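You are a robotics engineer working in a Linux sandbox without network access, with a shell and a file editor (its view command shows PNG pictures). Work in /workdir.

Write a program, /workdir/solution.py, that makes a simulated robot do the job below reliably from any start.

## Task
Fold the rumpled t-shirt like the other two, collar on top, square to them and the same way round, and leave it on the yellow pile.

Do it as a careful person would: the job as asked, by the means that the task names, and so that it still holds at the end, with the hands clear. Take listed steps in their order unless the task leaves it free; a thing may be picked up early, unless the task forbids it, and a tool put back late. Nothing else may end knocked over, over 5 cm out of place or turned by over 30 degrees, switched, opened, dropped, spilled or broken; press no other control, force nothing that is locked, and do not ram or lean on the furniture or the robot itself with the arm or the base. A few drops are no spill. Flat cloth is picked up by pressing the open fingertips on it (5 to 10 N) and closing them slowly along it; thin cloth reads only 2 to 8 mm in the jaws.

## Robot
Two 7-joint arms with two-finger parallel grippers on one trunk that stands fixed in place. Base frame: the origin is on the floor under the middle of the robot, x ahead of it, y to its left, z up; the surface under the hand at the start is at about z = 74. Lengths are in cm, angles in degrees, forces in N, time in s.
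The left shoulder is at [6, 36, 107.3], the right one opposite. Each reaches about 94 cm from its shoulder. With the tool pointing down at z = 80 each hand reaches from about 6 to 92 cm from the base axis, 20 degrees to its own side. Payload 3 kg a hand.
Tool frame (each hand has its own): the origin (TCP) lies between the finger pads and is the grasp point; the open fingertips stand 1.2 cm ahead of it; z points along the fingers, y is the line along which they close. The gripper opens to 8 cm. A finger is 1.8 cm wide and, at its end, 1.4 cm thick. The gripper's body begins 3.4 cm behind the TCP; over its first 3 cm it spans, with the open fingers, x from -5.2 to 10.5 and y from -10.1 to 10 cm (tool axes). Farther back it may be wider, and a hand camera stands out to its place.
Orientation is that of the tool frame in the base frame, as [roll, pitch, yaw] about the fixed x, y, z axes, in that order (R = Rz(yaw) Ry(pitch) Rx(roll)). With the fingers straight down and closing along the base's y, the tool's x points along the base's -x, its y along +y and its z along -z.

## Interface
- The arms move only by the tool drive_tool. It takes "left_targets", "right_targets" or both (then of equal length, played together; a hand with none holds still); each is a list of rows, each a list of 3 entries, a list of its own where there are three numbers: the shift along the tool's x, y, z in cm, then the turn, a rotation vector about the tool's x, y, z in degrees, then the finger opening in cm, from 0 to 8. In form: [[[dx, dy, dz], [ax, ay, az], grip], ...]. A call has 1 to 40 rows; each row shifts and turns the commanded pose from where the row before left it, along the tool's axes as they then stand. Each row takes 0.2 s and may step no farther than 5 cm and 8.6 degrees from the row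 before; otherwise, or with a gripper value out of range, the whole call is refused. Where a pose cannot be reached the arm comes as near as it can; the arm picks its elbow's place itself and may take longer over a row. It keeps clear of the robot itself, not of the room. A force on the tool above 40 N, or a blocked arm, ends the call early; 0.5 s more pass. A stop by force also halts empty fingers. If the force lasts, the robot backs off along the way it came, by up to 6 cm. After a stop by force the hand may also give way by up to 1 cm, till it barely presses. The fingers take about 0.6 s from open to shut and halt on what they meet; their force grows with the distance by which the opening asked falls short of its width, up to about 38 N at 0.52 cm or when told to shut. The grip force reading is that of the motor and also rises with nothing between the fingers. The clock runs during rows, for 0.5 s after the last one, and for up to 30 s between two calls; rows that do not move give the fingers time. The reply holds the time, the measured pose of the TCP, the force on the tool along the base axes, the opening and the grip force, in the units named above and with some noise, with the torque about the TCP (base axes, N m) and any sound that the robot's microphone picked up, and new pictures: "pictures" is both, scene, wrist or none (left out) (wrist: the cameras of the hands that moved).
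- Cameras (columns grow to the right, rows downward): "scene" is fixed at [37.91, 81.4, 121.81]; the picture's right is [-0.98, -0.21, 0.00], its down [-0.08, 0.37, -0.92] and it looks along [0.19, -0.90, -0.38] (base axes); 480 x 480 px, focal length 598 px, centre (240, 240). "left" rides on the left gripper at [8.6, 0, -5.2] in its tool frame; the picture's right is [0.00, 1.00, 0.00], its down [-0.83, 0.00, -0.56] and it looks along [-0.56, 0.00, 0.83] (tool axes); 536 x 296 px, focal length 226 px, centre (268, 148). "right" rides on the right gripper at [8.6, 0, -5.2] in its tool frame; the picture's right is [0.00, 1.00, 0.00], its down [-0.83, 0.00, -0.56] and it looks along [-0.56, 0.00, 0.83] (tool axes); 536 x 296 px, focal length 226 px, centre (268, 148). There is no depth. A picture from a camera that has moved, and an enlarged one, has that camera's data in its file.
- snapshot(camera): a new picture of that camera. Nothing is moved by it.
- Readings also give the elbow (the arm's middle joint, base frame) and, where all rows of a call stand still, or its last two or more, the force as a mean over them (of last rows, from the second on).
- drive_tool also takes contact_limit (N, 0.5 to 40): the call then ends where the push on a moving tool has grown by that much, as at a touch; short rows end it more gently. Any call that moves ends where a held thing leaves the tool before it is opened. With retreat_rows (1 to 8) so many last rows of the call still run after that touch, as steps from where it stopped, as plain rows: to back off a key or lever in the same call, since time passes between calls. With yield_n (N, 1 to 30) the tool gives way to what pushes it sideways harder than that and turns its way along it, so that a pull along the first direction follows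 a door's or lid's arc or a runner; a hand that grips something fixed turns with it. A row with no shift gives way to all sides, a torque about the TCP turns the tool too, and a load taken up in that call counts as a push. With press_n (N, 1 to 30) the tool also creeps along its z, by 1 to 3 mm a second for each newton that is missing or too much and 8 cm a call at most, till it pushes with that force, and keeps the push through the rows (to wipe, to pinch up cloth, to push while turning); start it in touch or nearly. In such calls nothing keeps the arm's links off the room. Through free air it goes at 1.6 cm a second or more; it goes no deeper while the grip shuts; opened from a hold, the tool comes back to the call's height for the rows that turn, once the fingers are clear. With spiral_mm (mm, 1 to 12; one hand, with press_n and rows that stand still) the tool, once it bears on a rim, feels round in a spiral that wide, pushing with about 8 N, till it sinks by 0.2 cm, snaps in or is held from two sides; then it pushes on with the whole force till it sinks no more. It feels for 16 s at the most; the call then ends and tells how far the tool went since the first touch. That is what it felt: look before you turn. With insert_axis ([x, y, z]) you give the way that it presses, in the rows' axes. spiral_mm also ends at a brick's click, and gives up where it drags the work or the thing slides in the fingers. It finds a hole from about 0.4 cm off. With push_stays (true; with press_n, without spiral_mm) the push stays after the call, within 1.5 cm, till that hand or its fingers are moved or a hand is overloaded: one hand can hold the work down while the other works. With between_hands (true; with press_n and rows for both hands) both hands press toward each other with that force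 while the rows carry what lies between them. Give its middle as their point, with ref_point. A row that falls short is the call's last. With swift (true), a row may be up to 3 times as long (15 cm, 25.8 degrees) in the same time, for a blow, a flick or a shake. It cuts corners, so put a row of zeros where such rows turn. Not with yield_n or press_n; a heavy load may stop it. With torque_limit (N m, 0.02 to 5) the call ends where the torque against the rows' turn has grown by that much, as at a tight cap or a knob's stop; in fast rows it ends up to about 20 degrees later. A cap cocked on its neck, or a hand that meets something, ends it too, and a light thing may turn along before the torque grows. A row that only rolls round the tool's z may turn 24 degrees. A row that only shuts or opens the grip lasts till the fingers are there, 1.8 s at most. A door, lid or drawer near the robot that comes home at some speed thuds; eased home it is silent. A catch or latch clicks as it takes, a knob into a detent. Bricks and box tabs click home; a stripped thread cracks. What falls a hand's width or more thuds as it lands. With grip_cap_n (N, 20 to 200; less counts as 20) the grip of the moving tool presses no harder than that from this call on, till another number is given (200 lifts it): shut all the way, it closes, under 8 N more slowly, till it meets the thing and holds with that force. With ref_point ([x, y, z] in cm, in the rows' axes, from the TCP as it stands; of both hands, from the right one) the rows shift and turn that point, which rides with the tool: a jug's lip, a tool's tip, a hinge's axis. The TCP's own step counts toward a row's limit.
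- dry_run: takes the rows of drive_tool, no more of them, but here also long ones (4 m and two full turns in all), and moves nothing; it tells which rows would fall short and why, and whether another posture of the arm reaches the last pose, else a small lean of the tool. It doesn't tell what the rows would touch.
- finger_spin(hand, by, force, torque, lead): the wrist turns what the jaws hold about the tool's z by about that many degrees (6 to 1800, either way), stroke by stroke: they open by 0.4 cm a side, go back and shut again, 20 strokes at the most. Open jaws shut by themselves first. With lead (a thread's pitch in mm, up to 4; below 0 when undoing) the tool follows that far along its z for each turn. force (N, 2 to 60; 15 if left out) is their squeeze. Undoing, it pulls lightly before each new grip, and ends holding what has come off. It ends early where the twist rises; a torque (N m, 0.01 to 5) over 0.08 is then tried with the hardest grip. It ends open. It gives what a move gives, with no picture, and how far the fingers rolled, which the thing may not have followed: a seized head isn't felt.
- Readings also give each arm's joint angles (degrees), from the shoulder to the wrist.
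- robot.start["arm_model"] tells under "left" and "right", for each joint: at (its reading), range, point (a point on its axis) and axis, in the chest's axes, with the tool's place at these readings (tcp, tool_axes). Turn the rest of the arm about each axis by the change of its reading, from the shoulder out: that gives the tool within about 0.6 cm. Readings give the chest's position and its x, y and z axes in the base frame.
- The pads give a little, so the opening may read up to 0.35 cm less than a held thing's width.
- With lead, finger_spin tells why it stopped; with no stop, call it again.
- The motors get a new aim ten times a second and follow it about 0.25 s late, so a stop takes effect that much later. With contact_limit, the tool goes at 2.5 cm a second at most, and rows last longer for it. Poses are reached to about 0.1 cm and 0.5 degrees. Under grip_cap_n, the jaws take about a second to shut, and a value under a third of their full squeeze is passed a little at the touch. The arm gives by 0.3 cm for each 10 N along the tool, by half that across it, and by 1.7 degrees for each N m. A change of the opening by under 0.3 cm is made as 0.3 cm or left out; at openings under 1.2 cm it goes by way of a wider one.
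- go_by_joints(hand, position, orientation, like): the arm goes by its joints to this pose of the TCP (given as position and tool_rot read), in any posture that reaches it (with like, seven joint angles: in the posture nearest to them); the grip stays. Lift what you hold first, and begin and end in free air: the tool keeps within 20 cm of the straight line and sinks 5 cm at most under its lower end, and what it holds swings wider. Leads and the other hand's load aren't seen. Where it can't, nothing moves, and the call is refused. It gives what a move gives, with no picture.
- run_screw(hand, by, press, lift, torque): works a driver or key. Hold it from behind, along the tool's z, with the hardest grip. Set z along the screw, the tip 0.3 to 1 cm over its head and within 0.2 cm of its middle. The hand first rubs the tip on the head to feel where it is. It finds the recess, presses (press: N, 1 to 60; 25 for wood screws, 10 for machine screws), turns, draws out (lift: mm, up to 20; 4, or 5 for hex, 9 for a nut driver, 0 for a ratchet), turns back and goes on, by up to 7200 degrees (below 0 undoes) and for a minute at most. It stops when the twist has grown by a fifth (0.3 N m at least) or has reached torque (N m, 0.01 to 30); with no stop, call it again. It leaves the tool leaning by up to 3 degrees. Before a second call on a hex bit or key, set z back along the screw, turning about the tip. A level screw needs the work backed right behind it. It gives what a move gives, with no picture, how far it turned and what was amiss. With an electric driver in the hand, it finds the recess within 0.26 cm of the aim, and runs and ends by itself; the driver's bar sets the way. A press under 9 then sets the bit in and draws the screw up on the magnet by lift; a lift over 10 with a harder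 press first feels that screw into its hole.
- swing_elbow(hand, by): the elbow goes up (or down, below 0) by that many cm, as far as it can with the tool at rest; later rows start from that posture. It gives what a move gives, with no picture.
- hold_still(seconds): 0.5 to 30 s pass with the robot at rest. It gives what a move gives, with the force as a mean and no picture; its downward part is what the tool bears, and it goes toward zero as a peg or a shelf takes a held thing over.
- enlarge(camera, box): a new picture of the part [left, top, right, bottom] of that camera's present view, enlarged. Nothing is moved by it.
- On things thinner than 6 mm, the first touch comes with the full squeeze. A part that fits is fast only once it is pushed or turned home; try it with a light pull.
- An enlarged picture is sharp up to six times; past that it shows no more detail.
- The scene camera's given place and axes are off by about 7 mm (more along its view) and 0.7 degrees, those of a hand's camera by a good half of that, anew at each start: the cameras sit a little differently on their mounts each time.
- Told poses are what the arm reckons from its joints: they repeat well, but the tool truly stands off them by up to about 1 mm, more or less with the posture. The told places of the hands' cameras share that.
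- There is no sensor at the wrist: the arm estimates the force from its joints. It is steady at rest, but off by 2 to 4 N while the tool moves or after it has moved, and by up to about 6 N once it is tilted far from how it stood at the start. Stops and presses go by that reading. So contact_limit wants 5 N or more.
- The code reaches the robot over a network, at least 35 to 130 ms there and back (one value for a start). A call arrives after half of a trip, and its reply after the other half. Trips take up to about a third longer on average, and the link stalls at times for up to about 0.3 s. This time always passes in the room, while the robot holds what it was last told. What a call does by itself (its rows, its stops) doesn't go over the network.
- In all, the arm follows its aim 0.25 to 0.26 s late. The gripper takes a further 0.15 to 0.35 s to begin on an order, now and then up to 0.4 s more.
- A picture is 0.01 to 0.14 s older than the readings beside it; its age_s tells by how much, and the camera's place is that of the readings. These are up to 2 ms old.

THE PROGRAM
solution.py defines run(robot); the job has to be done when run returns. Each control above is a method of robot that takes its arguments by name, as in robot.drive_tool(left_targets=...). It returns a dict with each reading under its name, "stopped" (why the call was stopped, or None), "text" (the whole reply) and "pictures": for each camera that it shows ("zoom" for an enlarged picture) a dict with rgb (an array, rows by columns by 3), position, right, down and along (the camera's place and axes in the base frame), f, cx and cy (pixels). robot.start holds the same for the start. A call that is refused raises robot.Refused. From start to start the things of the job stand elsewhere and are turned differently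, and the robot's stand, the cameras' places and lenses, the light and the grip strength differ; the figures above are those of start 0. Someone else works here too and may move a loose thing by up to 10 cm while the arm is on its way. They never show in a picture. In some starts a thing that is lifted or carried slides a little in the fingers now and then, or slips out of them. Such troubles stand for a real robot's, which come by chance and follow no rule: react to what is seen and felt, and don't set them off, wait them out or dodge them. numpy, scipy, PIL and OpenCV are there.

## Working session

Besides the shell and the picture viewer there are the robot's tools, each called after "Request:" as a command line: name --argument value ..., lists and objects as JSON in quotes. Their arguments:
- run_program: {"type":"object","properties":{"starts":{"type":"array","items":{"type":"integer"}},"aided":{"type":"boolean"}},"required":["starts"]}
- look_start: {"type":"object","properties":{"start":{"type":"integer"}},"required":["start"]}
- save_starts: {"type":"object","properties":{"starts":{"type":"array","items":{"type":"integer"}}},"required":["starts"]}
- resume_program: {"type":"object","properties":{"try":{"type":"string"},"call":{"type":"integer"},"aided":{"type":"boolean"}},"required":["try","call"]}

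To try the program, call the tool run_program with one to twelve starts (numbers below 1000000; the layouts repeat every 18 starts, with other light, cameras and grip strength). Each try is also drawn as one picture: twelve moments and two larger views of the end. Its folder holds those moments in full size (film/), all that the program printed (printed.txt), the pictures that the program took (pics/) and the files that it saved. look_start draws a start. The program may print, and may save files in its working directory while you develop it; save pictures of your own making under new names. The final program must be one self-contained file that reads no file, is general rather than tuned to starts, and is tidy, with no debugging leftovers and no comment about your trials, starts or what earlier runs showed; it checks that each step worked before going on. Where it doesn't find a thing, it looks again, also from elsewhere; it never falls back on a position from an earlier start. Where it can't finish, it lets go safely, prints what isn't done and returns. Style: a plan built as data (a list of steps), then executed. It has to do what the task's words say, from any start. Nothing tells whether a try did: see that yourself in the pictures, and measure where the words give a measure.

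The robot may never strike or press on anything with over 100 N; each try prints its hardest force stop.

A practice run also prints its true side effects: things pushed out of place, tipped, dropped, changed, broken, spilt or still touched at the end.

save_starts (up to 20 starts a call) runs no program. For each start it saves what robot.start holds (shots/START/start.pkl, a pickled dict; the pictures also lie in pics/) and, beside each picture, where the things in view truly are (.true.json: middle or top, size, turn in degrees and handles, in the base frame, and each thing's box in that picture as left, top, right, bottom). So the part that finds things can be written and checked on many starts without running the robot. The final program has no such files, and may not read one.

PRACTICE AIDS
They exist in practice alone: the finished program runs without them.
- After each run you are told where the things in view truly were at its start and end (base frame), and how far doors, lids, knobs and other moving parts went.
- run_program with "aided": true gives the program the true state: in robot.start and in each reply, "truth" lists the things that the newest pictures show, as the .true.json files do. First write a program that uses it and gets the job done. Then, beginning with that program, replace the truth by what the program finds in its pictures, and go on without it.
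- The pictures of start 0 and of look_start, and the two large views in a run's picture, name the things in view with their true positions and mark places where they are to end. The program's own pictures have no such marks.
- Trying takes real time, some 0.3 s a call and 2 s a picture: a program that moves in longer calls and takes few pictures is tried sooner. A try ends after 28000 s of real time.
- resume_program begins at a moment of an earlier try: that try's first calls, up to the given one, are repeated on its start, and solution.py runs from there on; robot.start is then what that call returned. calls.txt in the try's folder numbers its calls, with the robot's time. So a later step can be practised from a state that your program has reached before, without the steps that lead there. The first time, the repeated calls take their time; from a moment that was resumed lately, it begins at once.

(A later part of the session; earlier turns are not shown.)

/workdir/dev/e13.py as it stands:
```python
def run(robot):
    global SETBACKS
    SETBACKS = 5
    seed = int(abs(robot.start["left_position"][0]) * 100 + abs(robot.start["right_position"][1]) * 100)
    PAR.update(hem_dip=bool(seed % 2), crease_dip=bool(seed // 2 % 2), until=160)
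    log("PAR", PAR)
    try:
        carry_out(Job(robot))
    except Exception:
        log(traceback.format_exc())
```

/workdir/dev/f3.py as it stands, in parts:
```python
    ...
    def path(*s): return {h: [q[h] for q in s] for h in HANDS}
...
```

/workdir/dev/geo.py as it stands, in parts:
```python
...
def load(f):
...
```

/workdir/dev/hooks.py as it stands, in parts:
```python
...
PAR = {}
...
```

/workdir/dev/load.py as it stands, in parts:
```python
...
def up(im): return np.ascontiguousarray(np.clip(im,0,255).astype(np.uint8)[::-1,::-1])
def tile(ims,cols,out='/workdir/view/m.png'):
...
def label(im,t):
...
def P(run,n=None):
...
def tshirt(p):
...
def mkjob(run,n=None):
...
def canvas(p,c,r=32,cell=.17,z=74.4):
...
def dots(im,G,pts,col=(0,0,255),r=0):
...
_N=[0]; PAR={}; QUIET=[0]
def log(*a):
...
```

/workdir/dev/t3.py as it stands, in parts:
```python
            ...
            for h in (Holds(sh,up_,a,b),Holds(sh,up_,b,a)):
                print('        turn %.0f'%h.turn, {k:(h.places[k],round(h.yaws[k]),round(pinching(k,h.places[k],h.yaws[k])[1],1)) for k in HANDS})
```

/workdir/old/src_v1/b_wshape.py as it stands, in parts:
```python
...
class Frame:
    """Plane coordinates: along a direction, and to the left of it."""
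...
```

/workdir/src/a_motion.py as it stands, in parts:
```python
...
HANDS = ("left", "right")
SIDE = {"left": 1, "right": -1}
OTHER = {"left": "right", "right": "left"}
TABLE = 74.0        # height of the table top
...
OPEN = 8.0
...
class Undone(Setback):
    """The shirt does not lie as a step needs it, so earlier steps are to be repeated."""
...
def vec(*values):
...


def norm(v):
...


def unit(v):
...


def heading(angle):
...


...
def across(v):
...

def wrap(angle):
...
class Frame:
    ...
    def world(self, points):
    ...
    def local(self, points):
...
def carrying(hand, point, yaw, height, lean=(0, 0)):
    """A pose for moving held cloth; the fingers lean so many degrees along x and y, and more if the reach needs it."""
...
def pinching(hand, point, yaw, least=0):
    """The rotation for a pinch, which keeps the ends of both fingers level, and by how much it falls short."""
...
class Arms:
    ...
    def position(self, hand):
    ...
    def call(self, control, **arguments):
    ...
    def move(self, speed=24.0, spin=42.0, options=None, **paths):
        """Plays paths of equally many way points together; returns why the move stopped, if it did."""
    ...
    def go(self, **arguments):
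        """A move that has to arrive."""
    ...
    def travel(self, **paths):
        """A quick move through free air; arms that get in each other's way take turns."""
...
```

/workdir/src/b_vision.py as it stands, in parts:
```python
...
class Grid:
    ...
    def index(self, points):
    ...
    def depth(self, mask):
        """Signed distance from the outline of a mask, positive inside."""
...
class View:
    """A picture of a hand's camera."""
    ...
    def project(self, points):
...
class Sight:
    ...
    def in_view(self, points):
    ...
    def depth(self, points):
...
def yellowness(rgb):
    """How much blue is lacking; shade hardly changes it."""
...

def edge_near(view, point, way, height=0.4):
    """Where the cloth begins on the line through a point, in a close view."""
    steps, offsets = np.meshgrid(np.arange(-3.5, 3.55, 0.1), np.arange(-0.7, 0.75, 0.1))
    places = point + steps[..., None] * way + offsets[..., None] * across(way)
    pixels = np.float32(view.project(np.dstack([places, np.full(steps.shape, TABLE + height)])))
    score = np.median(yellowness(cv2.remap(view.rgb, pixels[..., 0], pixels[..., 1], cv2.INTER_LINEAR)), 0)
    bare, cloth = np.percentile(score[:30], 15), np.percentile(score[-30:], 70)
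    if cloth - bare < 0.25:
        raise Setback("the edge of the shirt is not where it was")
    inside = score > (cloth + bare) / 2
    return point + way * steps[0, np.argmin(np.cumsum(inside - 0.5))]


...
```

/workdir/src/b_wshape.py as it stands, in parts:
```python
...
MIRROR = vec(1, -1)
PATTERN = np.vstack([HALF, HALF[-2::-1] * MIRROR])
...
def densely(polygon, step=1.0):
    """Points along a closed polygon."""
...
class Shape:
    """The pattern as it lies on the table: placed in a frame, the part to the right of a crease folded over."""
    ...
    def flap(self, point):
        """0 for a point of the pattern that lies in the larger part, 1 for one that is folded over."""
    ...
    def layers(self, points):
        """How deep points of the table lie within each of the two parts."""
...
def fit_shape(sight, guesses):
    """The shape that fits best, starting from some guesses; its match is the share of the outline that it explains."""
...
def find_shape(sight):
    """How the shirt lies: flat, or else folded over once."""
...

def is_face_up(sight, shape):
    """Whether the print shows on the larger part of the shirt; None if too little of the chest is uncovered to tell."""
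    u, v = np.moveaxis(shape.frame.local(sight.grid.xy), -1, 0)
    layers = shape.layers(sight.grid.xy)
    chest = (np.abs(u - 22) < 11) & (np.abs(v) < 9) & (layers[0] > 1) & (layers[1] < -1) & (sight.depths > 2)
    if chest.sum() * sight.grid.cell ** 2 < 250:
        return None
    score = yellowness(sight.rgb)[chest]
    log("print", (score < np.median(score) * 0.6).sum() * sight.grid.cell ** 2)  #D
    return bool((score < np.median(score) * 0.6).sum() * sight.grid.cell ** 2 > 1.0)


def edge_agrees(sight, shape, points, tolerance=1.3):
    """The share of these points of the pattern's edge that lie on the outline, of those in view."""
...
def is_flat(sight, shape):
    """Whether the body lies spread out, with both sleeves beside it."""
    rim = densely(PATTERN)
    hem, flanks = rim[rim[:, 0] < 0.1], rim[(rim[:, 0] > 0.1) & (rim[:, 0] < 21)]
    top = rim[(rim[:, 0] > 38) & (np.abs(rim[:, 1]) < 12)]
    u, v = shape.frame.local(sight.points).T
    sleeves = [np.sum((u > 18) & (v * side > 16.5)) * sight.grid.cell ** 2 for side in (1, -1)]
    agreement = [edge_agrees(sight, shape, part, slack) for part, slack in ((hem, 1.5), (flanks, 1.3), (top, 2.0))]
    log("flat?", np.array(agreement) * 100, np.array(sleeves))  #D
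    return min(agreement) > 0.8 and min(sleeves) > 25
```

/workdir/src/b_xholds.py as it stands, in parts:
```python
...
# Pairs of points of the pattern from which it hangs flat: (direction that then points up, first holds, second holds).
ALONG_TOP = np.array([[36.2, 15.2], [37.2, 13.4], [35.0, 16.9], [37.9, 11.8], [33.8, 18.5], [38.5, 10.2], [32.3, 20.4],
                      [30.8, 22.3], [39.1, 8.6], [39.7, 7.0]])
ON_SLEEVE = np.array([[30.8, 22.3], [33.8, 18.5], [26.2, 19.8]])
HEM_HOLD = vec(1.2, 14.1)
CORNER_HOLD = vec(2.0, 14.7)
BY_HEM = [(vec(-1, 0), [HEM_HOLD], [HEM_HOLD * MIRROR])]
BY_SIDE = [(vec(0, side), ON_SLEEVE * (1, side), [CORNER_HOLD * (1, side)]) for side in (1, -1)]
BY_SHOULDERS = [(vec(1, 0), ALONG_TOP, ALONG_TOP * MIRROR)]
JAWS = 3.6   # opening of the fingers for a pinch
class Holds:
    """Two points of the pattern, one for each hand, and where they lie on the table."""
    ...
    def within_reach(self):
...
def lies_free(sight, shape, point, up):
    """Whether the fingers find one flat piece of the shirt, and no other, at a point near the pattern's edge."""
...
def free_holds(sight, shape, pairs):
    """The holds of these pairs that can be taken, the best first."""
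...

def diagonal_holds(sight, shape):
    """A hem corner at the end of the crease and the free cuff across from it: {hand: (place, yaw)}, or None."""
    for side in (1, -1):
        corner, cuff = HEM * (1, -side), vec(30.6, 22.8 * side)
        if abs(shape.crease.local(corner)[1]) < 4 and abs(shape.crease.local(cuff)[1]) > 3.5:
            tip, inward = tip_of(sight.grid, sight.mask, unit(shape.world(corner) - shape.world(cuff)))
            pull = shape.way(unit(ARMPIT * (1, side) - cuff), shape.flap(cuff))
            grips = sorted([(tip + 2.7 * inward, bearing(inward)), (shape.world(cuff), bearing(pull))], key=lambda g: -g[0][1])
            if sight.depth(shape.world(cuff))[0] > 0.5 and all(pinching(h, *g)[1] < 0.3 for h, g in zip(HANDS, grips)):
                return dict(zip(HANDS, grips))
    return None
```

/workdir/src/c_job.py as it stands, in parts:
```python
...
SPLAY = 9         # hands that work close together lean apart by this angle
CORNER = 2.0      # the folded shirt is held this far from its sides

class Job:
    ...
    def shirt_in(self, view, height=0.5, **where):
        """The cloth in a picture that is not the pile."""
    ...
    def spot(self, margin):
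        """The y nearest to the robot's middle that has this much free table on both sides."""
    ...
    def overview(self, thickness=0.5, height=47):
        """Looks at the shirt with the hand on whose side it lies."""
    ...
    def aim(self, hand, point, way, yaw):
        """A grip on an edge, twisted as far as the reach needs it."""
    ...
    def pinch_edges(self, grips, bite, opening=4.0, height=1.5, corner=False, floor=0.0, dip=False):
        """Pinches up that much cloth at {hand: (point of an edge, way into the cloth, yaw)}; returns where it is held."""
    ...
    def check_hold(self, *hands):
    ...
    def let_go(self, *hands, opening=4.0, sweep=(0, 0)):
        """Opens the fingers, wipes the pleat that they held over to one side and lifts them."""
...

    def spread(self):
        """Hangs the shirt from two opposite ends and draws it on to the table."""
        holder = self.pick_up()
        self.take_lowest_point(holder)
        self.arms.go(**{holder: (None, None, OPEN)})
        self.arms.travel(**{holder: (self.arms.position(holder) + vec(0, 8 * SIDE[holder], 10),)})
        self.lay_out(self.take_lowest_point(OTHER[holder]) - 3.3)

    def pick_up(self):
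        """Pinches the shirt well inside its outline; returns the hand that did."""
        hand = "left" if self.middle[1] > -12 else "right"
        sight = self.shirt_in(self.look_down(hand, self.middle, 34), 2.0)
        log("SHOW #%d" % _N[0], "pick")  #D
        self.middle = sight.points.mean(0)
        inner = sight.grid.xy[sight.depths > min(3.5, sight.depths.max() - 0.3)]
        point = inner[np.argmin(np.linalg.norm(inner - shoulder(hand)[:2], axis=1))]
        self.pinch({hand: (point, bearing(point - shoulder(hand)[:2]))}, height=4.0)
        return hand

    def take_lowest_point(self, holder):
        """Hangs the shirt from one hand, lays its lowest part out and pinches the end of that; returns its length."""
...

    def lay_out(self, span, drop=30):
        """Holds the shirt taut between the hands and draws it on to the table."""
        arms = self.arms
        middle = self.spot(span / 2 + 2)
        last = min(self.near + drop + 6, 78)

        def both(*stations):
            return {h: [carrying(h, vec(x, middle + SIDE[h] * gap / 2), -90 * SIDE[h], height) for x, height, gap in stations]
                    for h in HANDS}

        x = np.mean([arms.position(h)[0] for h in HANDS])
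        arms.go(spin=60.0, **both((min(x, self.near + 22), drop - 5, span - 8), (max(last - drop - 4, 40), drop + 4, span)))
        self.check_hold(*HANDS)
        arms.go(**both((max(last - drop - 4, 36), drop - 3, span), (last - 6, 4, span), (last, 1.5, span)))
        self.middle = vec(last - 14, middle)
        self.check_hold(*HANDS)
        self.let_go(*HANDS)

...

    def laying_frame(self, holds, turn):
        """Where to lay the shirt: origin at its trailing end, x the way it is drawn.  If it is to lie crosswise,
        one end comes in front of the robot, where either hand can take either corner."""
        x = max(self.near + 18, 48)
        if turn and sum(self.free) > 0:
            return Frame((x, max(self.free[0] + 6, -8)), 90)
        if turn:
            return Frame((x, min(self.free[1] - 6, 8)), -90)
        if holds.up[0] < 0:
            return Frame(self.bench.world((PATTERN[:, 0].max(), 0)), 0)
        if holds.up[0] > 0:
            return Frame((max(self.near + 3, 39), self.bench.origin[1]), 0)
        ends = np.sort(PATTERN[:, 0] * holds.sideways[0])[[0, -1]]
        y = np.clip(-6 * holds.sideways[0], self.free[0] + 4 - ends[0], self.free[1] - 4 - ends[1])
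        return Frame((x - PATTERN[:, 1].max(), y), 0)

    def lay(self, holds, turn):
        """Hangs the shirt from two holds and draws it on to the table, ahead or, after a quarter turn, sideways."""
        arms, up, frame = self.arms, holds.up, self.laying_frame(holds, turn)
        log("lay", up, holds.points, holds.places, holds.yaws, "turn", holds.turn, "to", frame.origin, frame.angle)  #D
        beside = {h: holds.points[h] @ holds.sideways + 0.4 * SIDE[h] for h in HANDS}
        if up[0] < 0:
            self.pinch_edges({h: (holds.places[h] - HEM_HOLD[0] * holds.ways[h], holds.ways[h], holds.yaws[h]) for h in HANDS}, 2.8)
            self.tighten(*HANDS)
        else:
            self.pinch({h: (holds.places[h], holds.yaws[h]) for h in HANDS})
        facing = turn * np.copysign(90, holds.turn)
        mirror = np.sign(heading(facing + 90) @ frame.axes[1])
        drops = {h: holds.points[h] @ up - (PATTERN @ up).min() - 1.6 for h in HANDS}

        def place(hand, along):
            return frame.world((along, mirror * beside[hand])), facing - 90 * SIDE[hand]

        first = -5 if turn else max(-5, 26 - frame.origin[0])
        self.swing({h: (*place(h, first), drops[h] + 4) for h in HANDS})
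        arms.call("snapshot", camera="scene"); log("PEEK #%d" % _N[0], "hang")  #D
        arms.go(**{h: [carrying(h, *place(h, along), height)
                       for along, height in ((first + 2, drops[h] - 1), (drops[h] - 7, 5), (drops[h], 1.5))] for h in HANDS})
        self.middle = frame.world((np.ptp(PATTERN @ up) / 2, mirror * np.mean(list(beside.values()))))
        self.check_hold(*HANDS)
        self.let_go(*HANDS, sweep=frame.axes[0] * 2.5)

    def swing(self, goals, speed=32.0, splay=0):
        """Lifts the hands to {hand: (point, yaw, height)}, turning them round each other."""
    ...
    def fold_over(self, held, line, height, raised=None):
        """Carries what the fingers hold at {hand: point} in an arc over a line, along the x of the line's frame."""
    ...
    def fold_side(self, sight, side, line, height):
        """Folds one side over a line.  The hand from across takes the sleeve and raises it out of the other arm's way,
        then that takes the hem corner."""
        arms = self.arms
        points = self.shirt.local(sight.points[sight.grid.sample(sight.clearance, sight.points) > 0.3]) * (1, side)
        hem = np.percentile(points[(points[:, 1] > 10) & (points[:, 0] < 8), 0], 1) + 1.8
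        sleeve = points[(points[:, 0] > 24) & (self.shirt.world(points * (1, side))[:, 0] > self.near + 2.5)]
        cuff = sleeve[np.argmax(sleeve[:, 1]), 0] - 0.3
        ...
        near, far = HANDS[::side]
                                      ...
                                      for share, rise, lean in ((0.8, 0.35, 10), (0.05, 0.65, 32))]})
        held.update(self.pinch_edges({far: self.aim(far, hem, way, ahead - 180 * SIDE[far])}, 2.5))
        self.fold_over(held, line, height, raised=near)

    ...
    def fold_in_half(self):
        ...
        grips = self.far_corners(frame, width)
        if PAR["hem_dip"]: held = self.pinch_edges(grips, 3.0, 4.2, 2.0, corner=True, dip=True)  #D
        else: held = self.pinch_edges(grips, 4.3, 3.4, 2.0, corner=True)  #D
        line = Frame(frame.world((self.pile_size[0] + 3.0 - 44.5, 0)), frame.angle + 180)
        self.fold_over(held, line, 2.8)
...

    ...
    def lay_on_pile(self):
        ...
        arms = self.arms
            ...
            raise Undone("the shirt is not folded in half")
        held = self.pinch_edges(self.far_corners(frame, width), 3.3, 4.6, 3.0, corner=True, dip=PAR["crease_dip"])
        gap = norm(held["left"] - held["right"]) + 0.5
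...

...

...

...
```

```bash
cd /workdir && cat > dev/fits.py <<'E'
# fits.py RUN... : shape fit + holds on every overview of the lay_flat step
exec(open('/workdir/dev/load.py').read()); QUIET[0]=1
import time
def states(run):
    for d in sorted(glob.glob(f'/workdir/runs/{run}_*'),key=lambda d:int(d.split('start')[1])):
        r=os.path.basename(d); L=open(d+'/log.txt').read().split('\n')
        for i,l in enumerate(L):
            m=re.match(r'SHOW #(\d+) \d',l)
            if m and any(x.startswith('shape') for x in L[i+1:i+3]): yield r,int(m[1])
if __name__=='__main__':
  ims=[]; only=[a for a in sys.argv[2:]]
  for r,n in states(sys.argv[1]):
    tag='%s#%d'%(r.split('start')[1],n)
    if only and tag not in only: continue
    j=mkjob(r,n); p=P(r,n); s=j.shirt_in(View(p)); t=time.time(); sh=find_shape(s); t=time.time()-t
    G,im=canvas(p,s.points.mean(0),30,.2 if only else .25)
    dots(im,G,sh.world(densely(PATTERN,.5)),(0,0,255))
    fu=is_face_up(s,sh); txt=''
    for name,pairs,col in (('H',BY_HEM,(255,0,0)),('S',BY_SHOULDERS,(0,150,0)),('D',BY_SIDE,(255,0,255))):
        hs=free_holds(s,sh,pairs)
        if hs:
            txt+=name
            for h in HANDS: dots(im,G,hs[0].places[h],col,3)
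    ims.append(label(up(im),'%s m%.2f %s %s'%(tag,sh.match,txt,fu)))
  tile(ims,5 if only else 8)
E
time python3 dev/fits.py 027
```

```text
real	0m57.485s
user	0m56.274s
sys	0m0.465s
```

View /workdir/view/m.png

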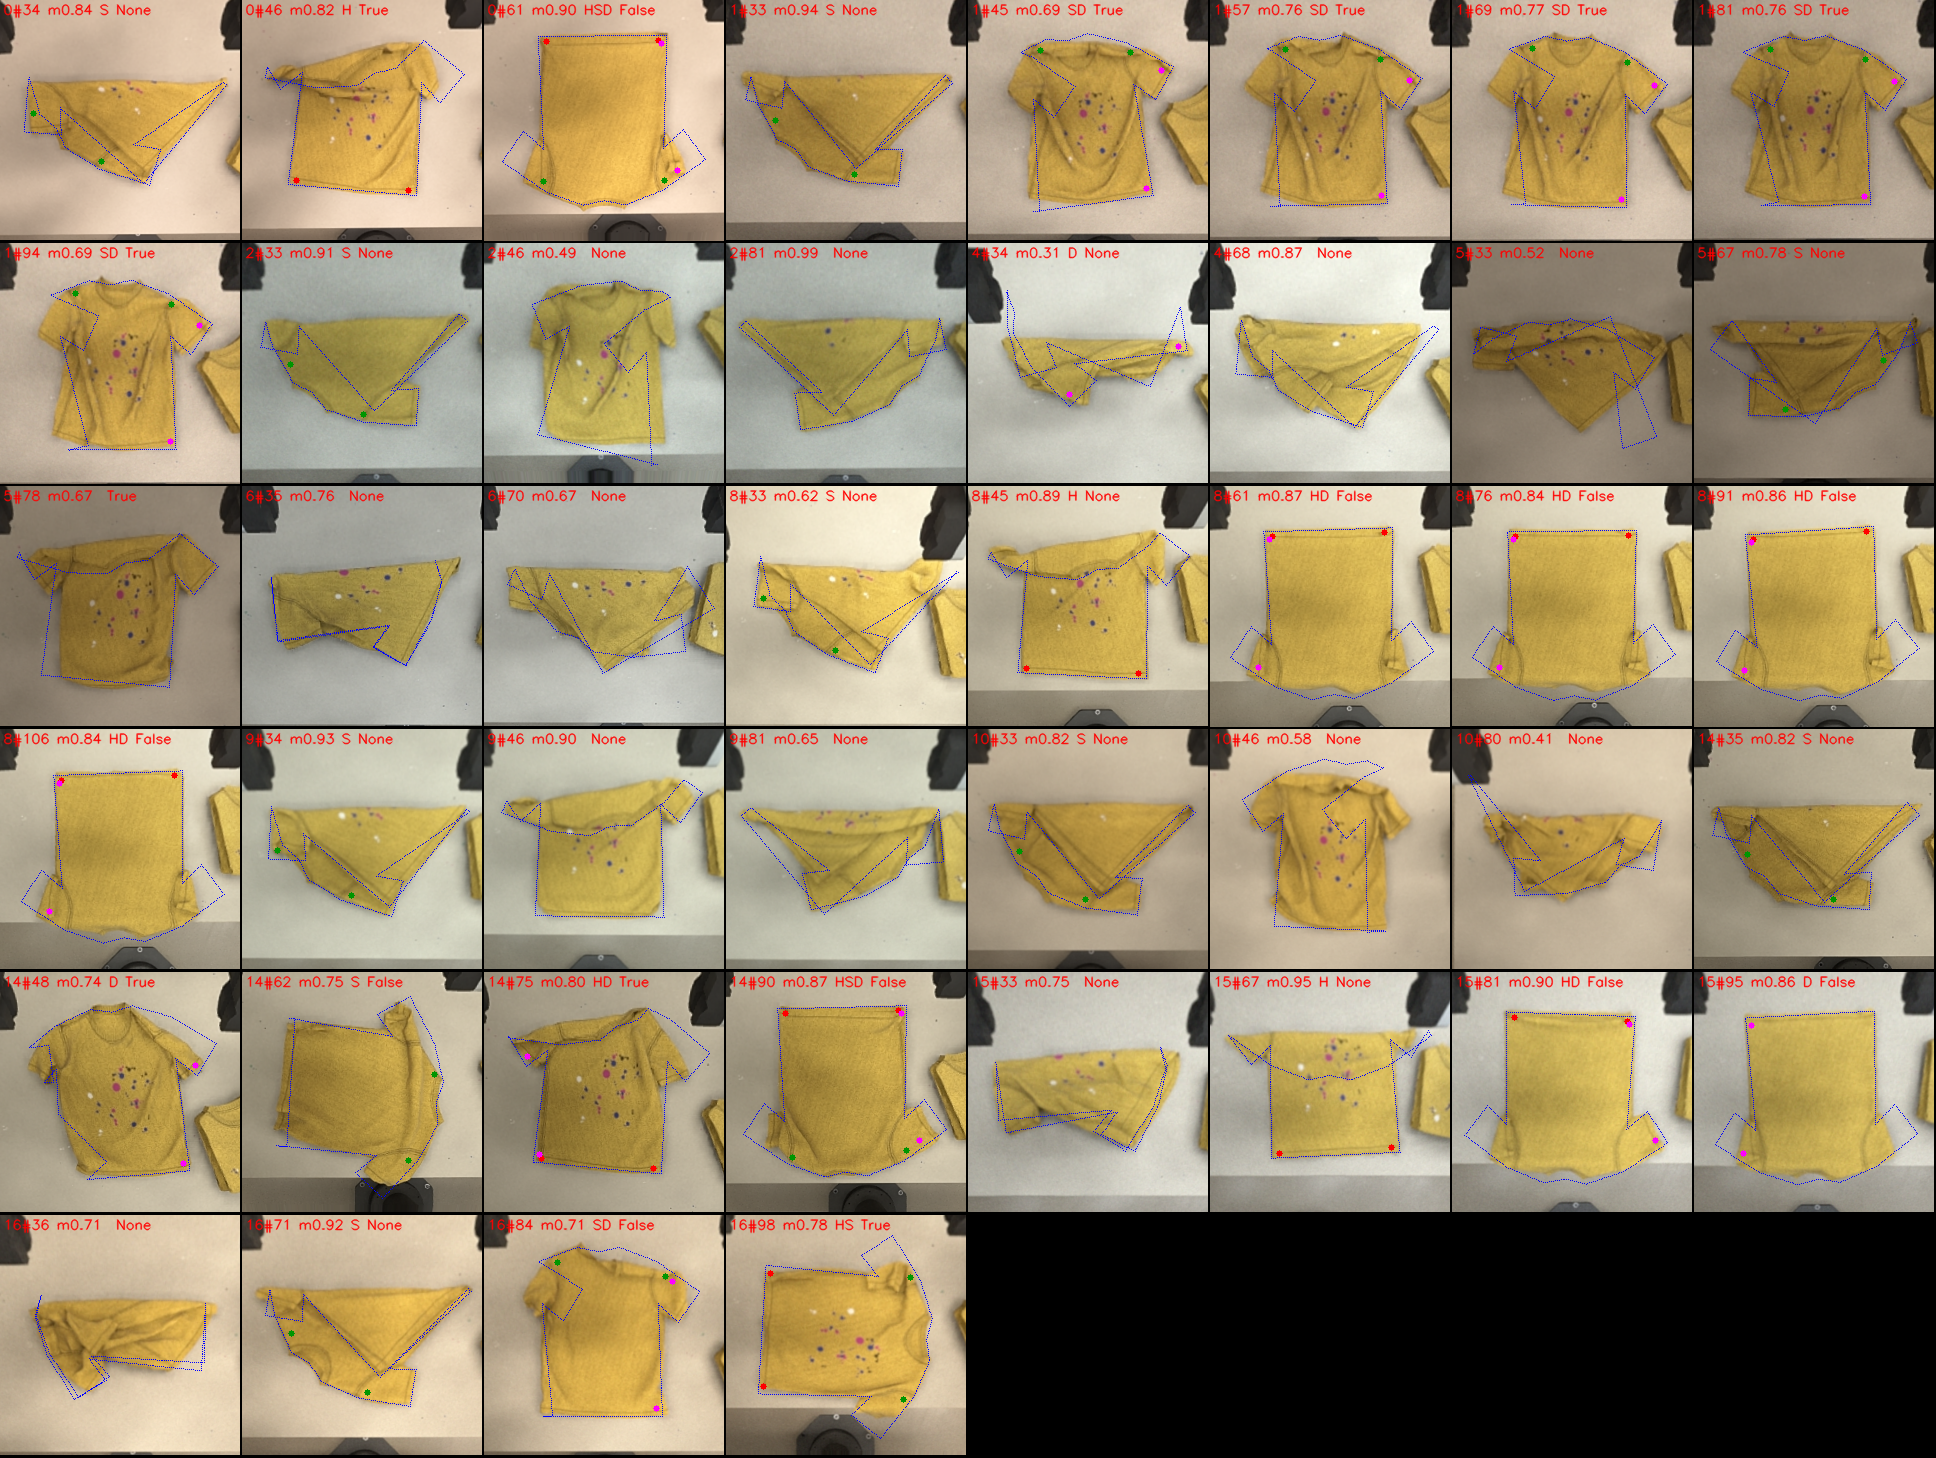

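```bash
cd /workdir && sed -n 46,57p runs/027_start1/calls.txt | cut -c1-150; grep -n -A12 "SHOW #45" runs/027_start1/log.txt | cut -c1-220 | sed -E 's/array//g'; python3 - <<'E'
exec(open('/workdir/dev/load.py').read()); QUIET[0]=1
for r,n in (('027_start2',81),('027_start9',81),('027_start9',46)):
    j=mkjob(r,n); p=P(r,n); s=j.shirt_in(View(p)); sh=find_shape(s); rim=densely(PATTERN); print(r,n)
    for up_,*lists in BY_HEM+BY_SHOULDERS:
        out=[]
        for L in lists:
            o=[]
            for point in L:
                fingers = sh.world(point + np.outer(np.linspace(-0.6, 0.6, 5) * JAWS, up_))
                c=[abs(sh.crease.local(point)[1]) > 3.5, s.in_view(fingers).all(), sh.layers(fingers)[1 - sh.flap(point)].max() < -0.3, s.depth(fingers[2])[0] > 0.3, edge_agrees(s, sh, rim[np.linalg.norm(rim - point, axis=1) < 3.5], 1.6) > 0.6]
                o.append(''.join(k for k,v in zip('cvlde',c) if not v) or 'OK')
            out.append(','.join(o))
        print('   ',up_,' | '.join(out))
        firsts, seconds = ([p for p in points if lies_free(s, sh, p, up_)] for points in lists)
        for a,b in itertools.product(firsts[:1],seconds[:1]):
            for h in (Holds(sh,up_,a,b),Holds(sh,up_,b,a)):
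                print('        turn %.0f'%h.turn, {k:(h.places[k],round(h.yaws[k]),round(pinching(k,h.places[k],h.yaws[k])[1],1)) for k in HANDS})
p=P('027_start0',89); v=View(p); print(p['state']['left_position'],p['state']['left_tool_rot'])
point=vec(72.9,27.2); way=heading(-90-2)
steps, offsets = np.meshgrid(np.arange(-3.5, 3.55, 0.1), np.arange(-0.7, 0.75, 0.1))
places = point + steps[..., None] * way + offsets[..., None] * across(way)
pixels = np.float32(v.project(np.dstack([places, np.full(steps.shape, TABLE + .4)])))
rgb=cv2.remap(v.rgb, pixels[..., 0], pixels[..., 1], cv2.INTER_LINEAR)
print(np.round(np.median(yellowness(rgb),0)*100)); print(rgb[7,::6])
E
```

```text
46 79.9 s drive_tool
47 81.4 s drive_tool
48 82.9 s drive_tool
49 85.3 s drive_tool
50 89.2 s drive_tool
51 90.3 s swing_elbow
52 90.3 s snapshot
53 94.5 s drive_tool
54 95.7 s drive_tool
55 97.6 s drive_tool
56 100.9 s drive_tool
57 101.0 s snapshot
41:SHOW #45 75.80
42-print 24.04
43-shape 0.69 crease 176.54 12.98 angle 7.74 up True
44-lay [1. 0.] {'left': ([39.7,  7. ]), 'right': ([ 36.2, -15.2])} {'left': ([76.2, 20.6]), 'right': ([75.7, -1.9])} {'left': -82.26104353629363, 'right': 97.73895646370639} turn -1.22 to [39.  12.1] 
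45-   touch #48 t 82.90 l [76.17, 20.82, 75.67] Fz1.1 w3.63 g0.0 r [75.87, -1.81, 75.55] Fz1.4 w3.64 g0.0
46-   hold #49 t 85.30 l [76.14, 20.83, 76.86] Fz-0.1 w0.28 g43.0 r [75.83, -1.81, 76.7] Fz-1.3 w0.45 g11.2
47-   !! #51 ['left hand out of reach, approached as far as the arm can: row 1']
48-   hold #51 t 90.30 l [33.9, 19.51, 117.06] Fz0.2 w0.28 g43.4 r [34.06, -3.52, 113.79] Fz-0.7 w0.45 g11.9
49-   TRUE #52 [[36.9, 24.5, 78.7], [35.9, -4.8, 77.1], [31.4, -8.3, 105.6], [29.2, 23.7, 105.4]] neck [31.3, 9.9, 116.0] open 0.16 top 117.90
50-PEEK #52 hang
51-   hold #53 t 94.50 l [77.02, 19.46, 76.79] Fz-0.3 w0.28 g43.3 r [73.66, -3.48, 76.83] Fz0.1 w0.45 g11.5
52-   TRUE #57 [[41.3, 25.2, 75.1], [38.7, -4.0, 74.2], [69.7, -12.6, 75.7], [68.0, 29.6, 75.3]] neck [76.0, 9.4, 75.8] open 0.87 top 78.70
53-SHOW #57 100.90
027_start2 81
    [-1.  0.] cl | le
    [1. 0.] l,OK,l,OK,OK,OK,OK,OK,OK,OK | cvl,vl,cl,l,cl,l,l,vld,l,l
027_start9 81
    [-1.  0.] l | cl
    [1. 0.] cvld,cvld,vld,cvld,vld,cvld,vd,vd,vld,vl | l,l,l,l,l,l,l,l,OK,OK
027_start9 46
    [-1.  0.] d | d
    [1. 0.] le,le,l,le,l,le,cl,cl,le,le | cle,le,cle,le,cle,le,cvl,vd,le,le
[72.9, 26.78, 77.69] [179.9, 0.1, -1.8]
[15. 15. 16. 15. 15. 15. 15. 15. 15. 15. 15. 15. 15. 15. 15. 15. 15. 15. 15. 16. 16. 16. 16. 16. 16. 16. 16. 16. 16. 16. 16. 16. 16. 16. 16. 16. 16. 16. 16. 16. 16. 15. 15. 16. 15. 15. 15. 16. 16.
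 16. 16. 16. 16. 16. 16. 16. 16. 16. 17. 17. 17. 18. 27. 48. 68. 78. 81. 82. 82. 83. 83.]
[[120.  104.   89.5]
 [123.  106.9  91. ]
 [121.  105.6  89.8]
 [120.7 105.6  89.6]
 [124.9 108.6  92. ]
 [119.4 103.4  88. ]
 [117.4 101.2  86.4]
 [116.4 101.3  85.8]
 [113.3  98.4  83.4]
 [ 97.8  84.7  71.2]
 [ 63.7  54.1  45.2]
 [ 91.2  67.1  26.9]]
```

```bash
cd /workdir && cp -r src old/src_v2 && python3 - <<'E'
p='src/b_wshape.py'; s=open(p).read()
s=s.replace('''def is_face_up(sight, shape):
    """Whether the print shows on the larger part of the shirt; None if too little of the chest is uncovered to tell."""
    u, v = np.moveaxis(shape.frame.local(sight.grid.xy), -1, 0)
    layers = shape.layers(sight.grid.xy)
    chest = (np.abs(u - 22) < 11) & (np.abs(v) < 9) & (layers[0] > 1) & (layers[1] < -1) & (sight.depths > 2)
    if chest.sum() * sight.grid.cell ** 2 < 250:
        return None
    score = yellowness(sight.rgb)[chest]
''','''def find_hem(sight):
    """The flat shape that ends at the hem, if the outline has a square end as wide as a shirt's body; else None."""
    points, found = sight.grid.xy[::2, ::2][sight.mask[::2, ::2]], []
    for angle in range(0, 360, 2):
        turned = Frame((0, 0), angle)
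        u, v = turned.local(points).T
        end = np.percentile(u, 0.5)
        beside = v[u < end + 17]
        right, left = np.percentile(beside, [0.5, 99.5])
        if 25 < left - right < 35 and u.max() - end > 27:
            fill = len(beside) * (2 * sight.grid.cell) ** 2 / (17 * (left - right))
            found.append((fill, *turned.world((end, (left + right) / 2)), angle))
    log("hem fill", max(found, default=[0])[0])  #D
    return Shape(max(found)[1:]) if found and max(found)[0] > 0.85 else None


def is_face_up(sight, shape):
    """Whether the print shows on the body of the shirt."""
    u, v = np.moveaxis(shape.frame.local(sight.grid.xy), -1, 0)
    score = yellowness(sight.rgb)[(np.abs(u - 16) < 9) & (np.abs(v) < 10) & (sight.depths > 2)]
''')
open(p,'w').write(s)
E
cat > dev/t4.py <<'E'
import sys; sys.argv=sys.argv[:2]; __name__='x'; exec(open('/workdir/dev/fits.py').read())
out=[]
def log(*a): out.append('%s %.2f'%a)
for r,n in states(sys.argv[1]):
    j=mkjob(r,n); p=P(r,n); s=j.shirt_in(View(p)); out.clear(); h=find_hem(s); t=np.array(tshirt(p)['own_corners'])[:2,:2]
    print(r[4:],n,out[0], *( [h.frame.local(t).round(1).tolist(),is_face_up(s,h),out[1]] if h else []))
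E
python3 dev/t4.py 027
```

```text
start0 34 hem fill 0.77
start0 46 hem fill 1.01 [[1.0, 15.5], [1.5, -15.7]] True print 18.56
start0 61 hem fill 1.02 [[-0.1, -14.7], [0.5, 15.8]] False print 0.00
start1 33 hem fill 0.80
start1 45 hem fill 1.00 [[0.5, 14.3], [1.7, -14.6]] True print 23.08
start1 57 hem fill 0.99 [[1.9, 14.3], [1.3, -15.0]] True print 20.64
start1 69 hem fill 1.00 [[1.9, 15.4], [0.8, -15.1]] True print 19.48
start1 81 hem fill 1.00 [[2.7, 14.8], [0.3, -15.0]] True print 21.72
start1 94 hem fill 0.99 [[1.6, 14.0], [1.2, -15.0]] True print 20.80
start2 33 hem fill 0.85
start2 46 hem fill 1.00 [[5.0, 12.0], [-0.2, -14.1]] True print 20.52
start2 81 hem fill 0.79
start4 34 hem fill 0.69
start4 68 hem fill 0.88 [[-0.6, -7.1], [2.8, 5.7]] True print 5.16
start5 33 hem fill 0.95 [[0.0, 11.4], [0.7, -13.3]] True print 17.68
start5 67 hem fill 0.77
start5 78 hem fill 0.99 [[3.9, 12.4], [5.0, -14.0]] True print 23.96
start6 35 hem fill 0.84
start6 70 hem fill 0.88 [[2.2, 14.7], [2.2, -12.0]] True print 13.68
start8 33 hem fill 0.81
start8 45 hem fill 1.02 [[0.3, 16.2], [-0.3, -15.8]] True print 21.56
start8 61 hem fill 1.02 [[0.3, -16.1], [0.0, 14.7]] False print 0.00
start8 76 hem fill 1.03 [[-0.5, -15.9], [0.0, 14.9]] False print 0.00
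start8 91 hem fill 1.02 [[-0.6, -15.4], [0.1, 14.9]] False print 0.00
start8 106 hem fill 1.03 [[-0.2, -16.1], [-0.4, 14.2]] False print 0.00
start9 34 hem fill 0.85
start9 46 hem fill 1.01 [[1.6, 13.5], [2.0, -14.8]] True print 17.80
start9 81 hem fill 0.88 [[28.5, 25.6], [5.8, 14.3]] True print 4.00
start10 33 hem fill 0.82
start10 46 hem fill 0.98 [[4.6, 13.8], [0.9, -12.8]] True print 18.36
start10 80 hem fill 0.79
start14 35 hem fill 0.79
start14 48 hem fill 0.97 [[3.0, 11.5], [1.2, -14.6]] True print 22.20
start14 62 hem fill 0.99 [[0.4, -11.6], [1.7, 12.1]] False print 0.00
start14 75 hem fill 1.01 [[0.4, 13.8], [1.7, -15.6]] True print 22.24
start14 90 hem fill 1.02 [[-0.6, -13.9], [1.5, 15.6]] False print 0.00
start15 33 hem fill 0.92 [[4.1, 12.1], [1.1, -13.1]] True print 7.56
start15 67 hem fill 1.02 [[-0.9, 15.7], [-0.4, -16.7]] True print 24.00
start15 81 hem fill 1.02 [[1.3, -16.1], [0.3, 14.9]] False print 0.00
start15 95 hem fill 1.02 [[0.9, -16.3], [0.1, 15.2]] False print 0.00
start16 36 hem fill 0.82
start16 71 hem fill 0.83
start16 84 hem fill 1.01 [[1.0, -16.0], [1.2, 15.2]] False print 0.00
start16 98 hem fill 1.00 [[0.8, 11.2], [0.5, -12.6]] True print 20.76
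```

```bash
cd /workdir && python3 - <<'E'
def sub(p, *pairs):
    s=open(p).read()
    for a,b in pairs:
        assert s.count(a)==1, (p, a, s.count(a))
        s=s.replace(a,b)
    open(p,'w').write(s)
sub('src/b_wshape.py',
 ('max(found)[0] > 0.85','max(found)[0] > 0.9'),
 ('min(sleeves) > 25','min(sleeves) > 8'),
 ('''    """Whether the body lies spread out, with both sleeves beside it."""''','''    """Whether the body lies spread out, with something of both sleeves beside it."""'''))
sub('src/b_vision.py',
 ('np.arange(-3.5, 3.55, 0.1), np.arange(-0.7','np.arange(-3.5, 5.05, 0.1), np.arange(-0.7'),
 ('np.percentile(score[-30:], 70)','np.percentile(score[-45:], 85)'),
 ('''1).mean(0) - tip)



def''','''1).mean(0) - tip)


def''') if False else ('def edge_near(','def edge_near('))
sub('src/b_xholds.py',
 ('''ALONG_TOP = np.array([[36.2, 15.2], [37.2, 13.4], [35.0, 16.9], [37.9, 11.8], [33.8, 18.5], [38.5, 10.2], [32.3, 20.4],
                      [30.8, 22.3], [39.1, 8.6], [39.7, 7.0]])''','''ALONG_TOP = np.array([[30.8, 22.3], [32.3, 20.4], [33.8, 18.5], [35.0, 16.9], [36.2, 15.2], [37.2, 13.4], [37.9, 11.8],
                      [38.5, 10.2], [39.1, 8.6], [39.7, 7.0]])'''),
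 ('''BY_HEM = [(vec(-1, 0), [HEM_HOLD], [HEM_HOLD * MIRROR])]
''',''),
 ('''def diagonal_holds(sight, shape):''','''def hem_holds(sight, shape):
    """The holds at the corners of the hem that can be taken, as its outline shows them."""
    u, v = shape.frame.local(sight.points).T
    points = []
    for side in (1, -1):
        beside = side * (np.max(side * v[u < 5]) - 2.0)
        points.append(vec(u[np.abs(v - beside) < 0.5].min() + HEM_HOLD[0], beside))
    if not sight.in_view(shape.world(np.array(points) - vec(2, 0))).all():
        return []
    found = [Holds(shape, vec(-1, 0), *pair) for pair in (points, points[::-1])]
    return sorted((holds for holds in found if holds.within_reach()), key=lambda holds: abs(holds.turn))


def diagonal_holds(sight, shape):'''))
s=open('src/b_xholds.py').read(); s=s[:s.index('\n\ndef diagonal_holds')]; open('src/b_xholds.py','w').write(s)

s=open('src/c_job.py').read()
a=s.index('    def spread(self):'); b=s.index('    def pick_up(self):')
s=s[:a]+'''    def spread(self):
        """Hangs the shirt from one lowest point after another, till it has two opposite ends, and draws it on to the table."""
        holder = self.pick_up()
        for turn in range(3):
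            length = self.take_lowest_point(holder)
            if turn == 2 or (turn == 1 and length > DIAGONAL):
                break
            self.arms.go(**{holder: (None, None, OPEN)})
            self.arms.travel(**{holder: (self.arms.position(holder) + vec(0, 8 * SIDE[holder], 10),)})
            holder = OTHER[holder]
        self.lay_out(length - 3.3)

'''+s[b:]
a=s.index('    def lay_out(self'); b=s.index('    def laying_frame(')
s=s[:a]+'''    def draw_taut(self, most=7.0):
        """Moves the hands apart till the cloth between them pulls; returns how much it can be widened without strain."""
        arms = self.arms
        before = (arms.position("left") - arms.position("right")) * (1, 1, 0)
        pulled = arms.move(speed=1.8, options={"contact_limit": 5},
                           **{h: (arms.position(h) + SIDE[h] * unit(before) * most / 2,) for h in HANDS})
        gained = norm((arms.position("left") - arms.position("right"))[:2]) - norm(before)
        log("taut", norm(before), gained, pulled, arms.state["left_force"], arms.state["right_force"])  #D
        self.check_hold(*HANDS)
        return gained - STRAIN * bool(pulled)

    def lay_out(self, span, drop=30):
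        """Holds the shirt taut between the hands and draws it on to the table."""
        arms = self.arms
        middle = self.spot(span / 2 + 3)
        last = min(self.near + drop + 6, 78)

        def both(*stations):
            return {h: [carrying(h, vec(x, middle + SIDE[h] * gap / 2), -90 * SIDE[h], height) for x, height, gap in stations]
                    for h in HANDS}

        x = np.mean([arms.position(h)[0] for h in HANDS])
        arms.go(spin=60.0, **both((min(x, self.near + 22), drop - 5, span - 8), (max(last - drop - 4, 40), drop + 4, span - 2)))
        self.check_hold(*HANDS)
        span += self.draw_taut(8.0) - 2
        arms.go(**both((max(last - drop - 4, 36), drop - 3, span), (last - 6, 4, span), (last, 1.5, span)))
        self.middle = vec(last - 14, middle)
        self.check_hold(*HANDS)
        self.let_go(*HANDS)

    # ---- laying the shirt flat

    def lay_flat(self):
        """Lays the shirt out anew from the best holds that it offers, till it lies face down with the hem ahead."""
        by_hem_in_a_row = 0
        for _ in range(7):
            sight = self.overview()
            hem = find_hem(sight)
            face_up = hem and is_face_up(sight, hem)
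            log("shape hem", hem and hem.frame.origin, hem and hem.frame.angle, "up", face_up)  #D
            if face_up is False and self.lies_ready(sight, hem):
                return
            if self.arms.state["clock"] > PAR["until"]: raise Undone("time")  #D
            holds, turn = choose_holds(sight, hem if by_hem_in_a_row < 2 else None, face_up)
            by_hem_in_a_row = by_hem_in_a_row + 1 if holds.up[0] < 0 else 0
            self.lay(holds, turn)
        raise Undone("the shirt does not lie flat")

    def lies_ready(self, sight, hem):
        flat = fit_shape(sight, [vec(hem.frame.origin, hem.frame.angle)])
        self.shirt, self.sight = flat.frame, sight
        return (abs(wrap(flat.frame.angle - 180)) < 12 and norm(flat.frame.origin - self.bench.origin) < 6
                and is_flat(sight, flat))

'''+s[b:]
open('src/c_job.py','w').write(s)
sub('src/c_job.py',
 ('''CORNER = 2.0 ''','''DIAGONAL = 48.0   # a shirt that hangs longer than this is held by a hem corner or a cuff
STRAIN = 2.5      # by how much the cloth stretches till the arms feel it pull
CORNER = 2.0 '''),
 ('''holds.yaws[h]) for h in HANDS}, 2.8)''','''holds.yaws[h]) for h in HANDS}, 2.8, corner=True)'''),
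 ('''beside = {h: holds.points[h] @ holds.sideways + 0.4 * SIDE[h] for h in HANDS}''','''beside = {h: holds.points[h] @ holds.sideways - 0.7 * SIDE[h] for h in HANDS}'''),
 ('''        drops = {h: holds.points[h] @ up - (PATTERN @ up).min() - 1.6 for h in HANDS}
''','''        drops = {h: (HEM_HOLD if up[0] < 0 else holds.points[h]) @ up - (PATTERN @ up).min() - 1.6 for h in HANDS}
'''),
 ('''        first = -5 if turn else max(-5, 26 - frame.origin[0])
        self.swing({h: (*place(h, first), drops[h] + 4) for h in HANDS})
        arms.call("snapshot", camera="scene"); log("PEEK #%d" % _N[0], "hang")  #D
''','''        first = -5 if turn else max(-8, 26 - frame.origin[0])
        self.swing({h: (*place(h, first), drops[h] + 4) for h in HANDS})
        gained = self.draw_taut()
        beside = {h: beside[h] + SIDE[h] * gained / 2 for h in HANDS}
'''),
 ('''        held.update(self.pinch_edges({far: self.aim(far, hem, way, ahead - 180 * SIDE[far])}, 2.5))
        self.fold_over(held, line, height, raised=near)''','''        self.pinch_edges({far: self.aim(far, hem, way, ahead - 180 * SIDE[far])}, 2.5)
        self.fold_over({**held, far: hem + 2.5 * way}, line, height, raised=near)'''),
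 ('''        if PAR["hem_dip"]: held = self.pinch_edges(grips, 3.0, 4.2, 2.0, corner=True, dip=True)  #D
        else: held = self.pinch_edges(grips, 4.3, 3.4, 2.0, corner=True)  #D
''','''        held = self.pinch_edges(grips, PAR["bite"], PAR["bite"] + 1.4, 2.0, corner=True, dip=True)
'''),
 ('dip=PAR["crease_dip"]','dip=True'),
)
open('src/b_xholds.py','a').write('''

def choose_holds(sight, hem, face_up):
    """The holds for laying the shirt out next, and whether it is to be laid crosswise, as it must to turn it round."""

    def ends_face_down(holds):
        """It does if the left hand holds the wearer's right side."""
        return face_up in (None, holds.sideways[1] > 0)

    by_hem = hem_holds(sight, hem) if hem else []
    for holds in filter(ends_face_down, by_hem):
        return holds, False
    shape = find_shape(sight)
    log("fit", shape.match, "crease", wrap(shape.crease.angle), shape.crease.local((22, 0))[1], "angle", wrap(shape.frame.angle))  #D
    by_shoulders, by_side = (free_holds(sight, shape, pairs) if shape.match > 0.55 else [] for pairs in (BY_SHOULDERS, BY_SIDE))
    for holds in [*filter(ends_face_down, by_shoulders), *by_side]:
        return holds, False
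    for holds in by_shoulders + by_hem:
        return holds, True
    raise Undone("the shirt offers no good hold")
''')
E
cat dev/mock.py
```

```text
# offline smoke test: ideal kinematics, painted scene.  usage: mock.py LAYOUT [parity]
exec(open('/workdir/dev/load.py').read())
def note(*a): pass
def save(*a): pass
PAR.update(until=999,hem_dip=True,crease_dip=True)
L=LAY[int(sys.argv[1])]; parity=len(sys.argv)<3; QUIET[0]=int(os.environ.get('Q',0))
SC={}
def disc(c,r): return np.array([c+r*heading(a)*(1+.15*np.sin(a/20)) for a in range(0,360,15)])
def rect(f,u0,u1,w): return f.world([[u0,w],[u1,w],[u1,-w],[u0,-w]])
PILE=Frame(L[3:5],L[5]); SC['polys']=[disc(vec(L[0]+22,L[4]+38),11)]; SC['spots']=[]; SC['top']=[]
class Robot:
    class Refused(Exception): pass
    def __init__(s):
        s.p={'left':vec(59,31,107),'right':vec(61,-21,110)}; s.r={h:tool() for h in HANDS}; s.w={h:8. for h in HANDS}; s.t=0; s.start=s.reply(); s.worst=0
    def reply(s,stopped=None,pics={}):
        d={'clock':s.t,'stopped':stopped,'text':'','pictures':pics}
        for h in HANDS: d.update({h+'_position':list(s.p[h]),h+'_tool_rot':list(s.r[h].as_euler('xyz',degrees=True)),h+'_grip_width':max(s.w[h],.3),h+'_finger_force':30,h+'_force':[0,0,0],h+'_joint angles':[0]*7})
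        return d
    def drive_tool(s,left_targets=None,right_targets=None,swift=False,contact_limit=None,**k):
        T={h:t for h,t in zip(HANDS,(left_targets,right_targets)) if t}; s.t+=.5; over={}
        for i in range(len(next(iter(T.values())))):
            s.t+=.2
            for h in T:
                sh,tu,g=T[h][i]; m=3 if swift else 1
                assert norm(sh)<=5*m and norm(tu)<=8.6*m and 0<=g<=8,(sh,tu,g)
                s.p[h]=s.p[h]+s.r[h].apply(sh); s.r[h]=s.r[h]*Rotation.from_rotvec(tu,degrees=True); s.w[h]=g
                st=stretch(h,s.p[h],s.r[h]); yw=abs(yaw_of(h,s.p[h],s.r[h])-easy_yaw(h,s.p[h]))
                if st>72 or yw>160: over[h]=max(over.get(h,(0,)),(round(st,1),round(yw),tuple(s.p[h].round())))
                top=s.p[h]-s.r[h].apply([0,0,29])
                if top[2]>134 and top[0]>L[0]+38: over['shelf']=top
                if contact_limit and s.p[h][2]<TABLE+1.7: s.p[h][2]=TABLE+1.7; return s.reply('touch')
            if norm(s.p['left']-s.p['right'])<12: over['near']=norm(s.p['left']-s.p['right'])
        if over: print('   OVER',[f.name for f in traceback.extract_stack()[3:-1]],over)
        return s.reply()
    def hold_still(s,seconds): s.t+=seconds; return s.reply()
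    def snapshot(s,camera):
        if camera=='scene': return s.reply()
        r=s.r[camera]; pic=dict(position=s.p[camera]+r.apply([8.6,0,-5.2]),right=r.apply([0,1,0]),down=r.apply([-.83,0,-.56]),along=r.apply([-.56,0,.83]),f=226,cx=268,cy=148,rgb=np.zeros((296,536,3)))
        v=View(pic); rays=v.rays(np.stack(np.meshgrid(np.arange(536),np.arange(296)),-1).astype(float)); G=Grid((-20,-150),(140,120),.15)
        def at(z): return v.origin[:2]+rays[...,:2]*((z-v.origin[2])/np.minimum(rays[...,2:],-1e-3))
        q=at(TABLE); im=np.where(((q[...,0]>L[0])&(q[...,1]>L[1])&(q[...,1]<L[2]))[...,None],200.,90.)*np.ones(3)
        for z,polys,col in ((.5,SC['polys'],(220,180,60)),(.5,SC['spots'],(230,230,230)),(2,[rect(PILE,-10.9,10.9,9.1)],(220,180,60)),(4,[rect(PILE,-10.9,10.9,9.1)]+SC['top'],(220,180,60))):
            if polys: a=G.sample(np.any([G.fill(p) for p in polys],0).astype(np.float32),at(TABLE+z))[...,None]; im=im*(1-a)+a*np.array(col)
        pic['rgb']=im.astype(np.uint8); return s.reply(pics={camera:pic})
import traceback
def wrapm(name,before=None,after=None):
    f=getattr(Job,name)
    def g(self,*a,**k):
        if before: before(self,*a,**k)
        r=f(self,*a,**k)
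        if after: after(self,*a,**k)
        return r
    setattr(Job,name,g)
    for i,s in enumerate(PLAN): PLAN[i]=tuple(g if x is f else x for x in s)
def hanging_length(*a): return 48.
def put(shape,face):
    SC['shape']=shape; SC['face']=face
    G=Grid((0,-100),(110,90),.2); SC['polys']=[G.outline(shape.layers(G.xy).max(0)>0)]
    SC['spots']=[disc(shape.frame.world(p),1) for p in ((22,2),(18,-3),(25,-4))] if face else []
def low(j,holder): SC['polys']=[disc(vec(max(j.near+13,46),j.spot(17)+4*SIDE[holder]),7)]
def diag(j,*a):
    put(Shape(vec(min(j.near+36,78)-10.7,j.middle[1]-14,45.6,46,4.6)),False); SC['face0']=not parity
def laid(j,holds,turn):
    f=j.laying_frame(holds,turn); up=holds.up; ang=f.angle-bearing(up); face=SC.pop('face0',SC['face'])
    right=(holds.sideways[1]>0)==face     # left hand on the wearer's right
    mirror=np.sign(heading(turn*np.copysign(90,holds.turn)+90)@f.axes[1])
    if up[0]: face=(right==(mirror>0))==(up[0]>0); o=f.world((0,0)) if up[0]>0 else f.world((42.3,0))
    else: ang=f.angle+90*holds.sideways[0]; o=f.world((25.4,0))
    put(Shape(vec(o,ang)),face)
def fold1(j): put(Shape(vec(SC['shape'].frame.origin,SC['shape'].frame.angle,180*(j.first>0),-FOLD)),False)
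def fold2(j): SC['polys']=[rect(SC['shape'].frame,0,42,9.3)]
def half(j): SC['polys']=[rect(SC['shape'].frame,20,43,9.3)]
def onpile(j): SC['polys']=[]; SC['top']=[rect(PILE,-11,11,9.3)]
wrapm('take_lowest_point',low); wrapm('lay_out',None,diag); wrapm('lay',None,laid); wrapm('fold_first_side',None,fold1); wrapm('fold_second_side',None,fold2); wrapm('fold_in_half',None,half); wrapm('lay_on_pile',None,onpile)
SETBACKS=1
R=Robot(); carry_out(Job(R)); print('sim time %.0f'%R.t)
```

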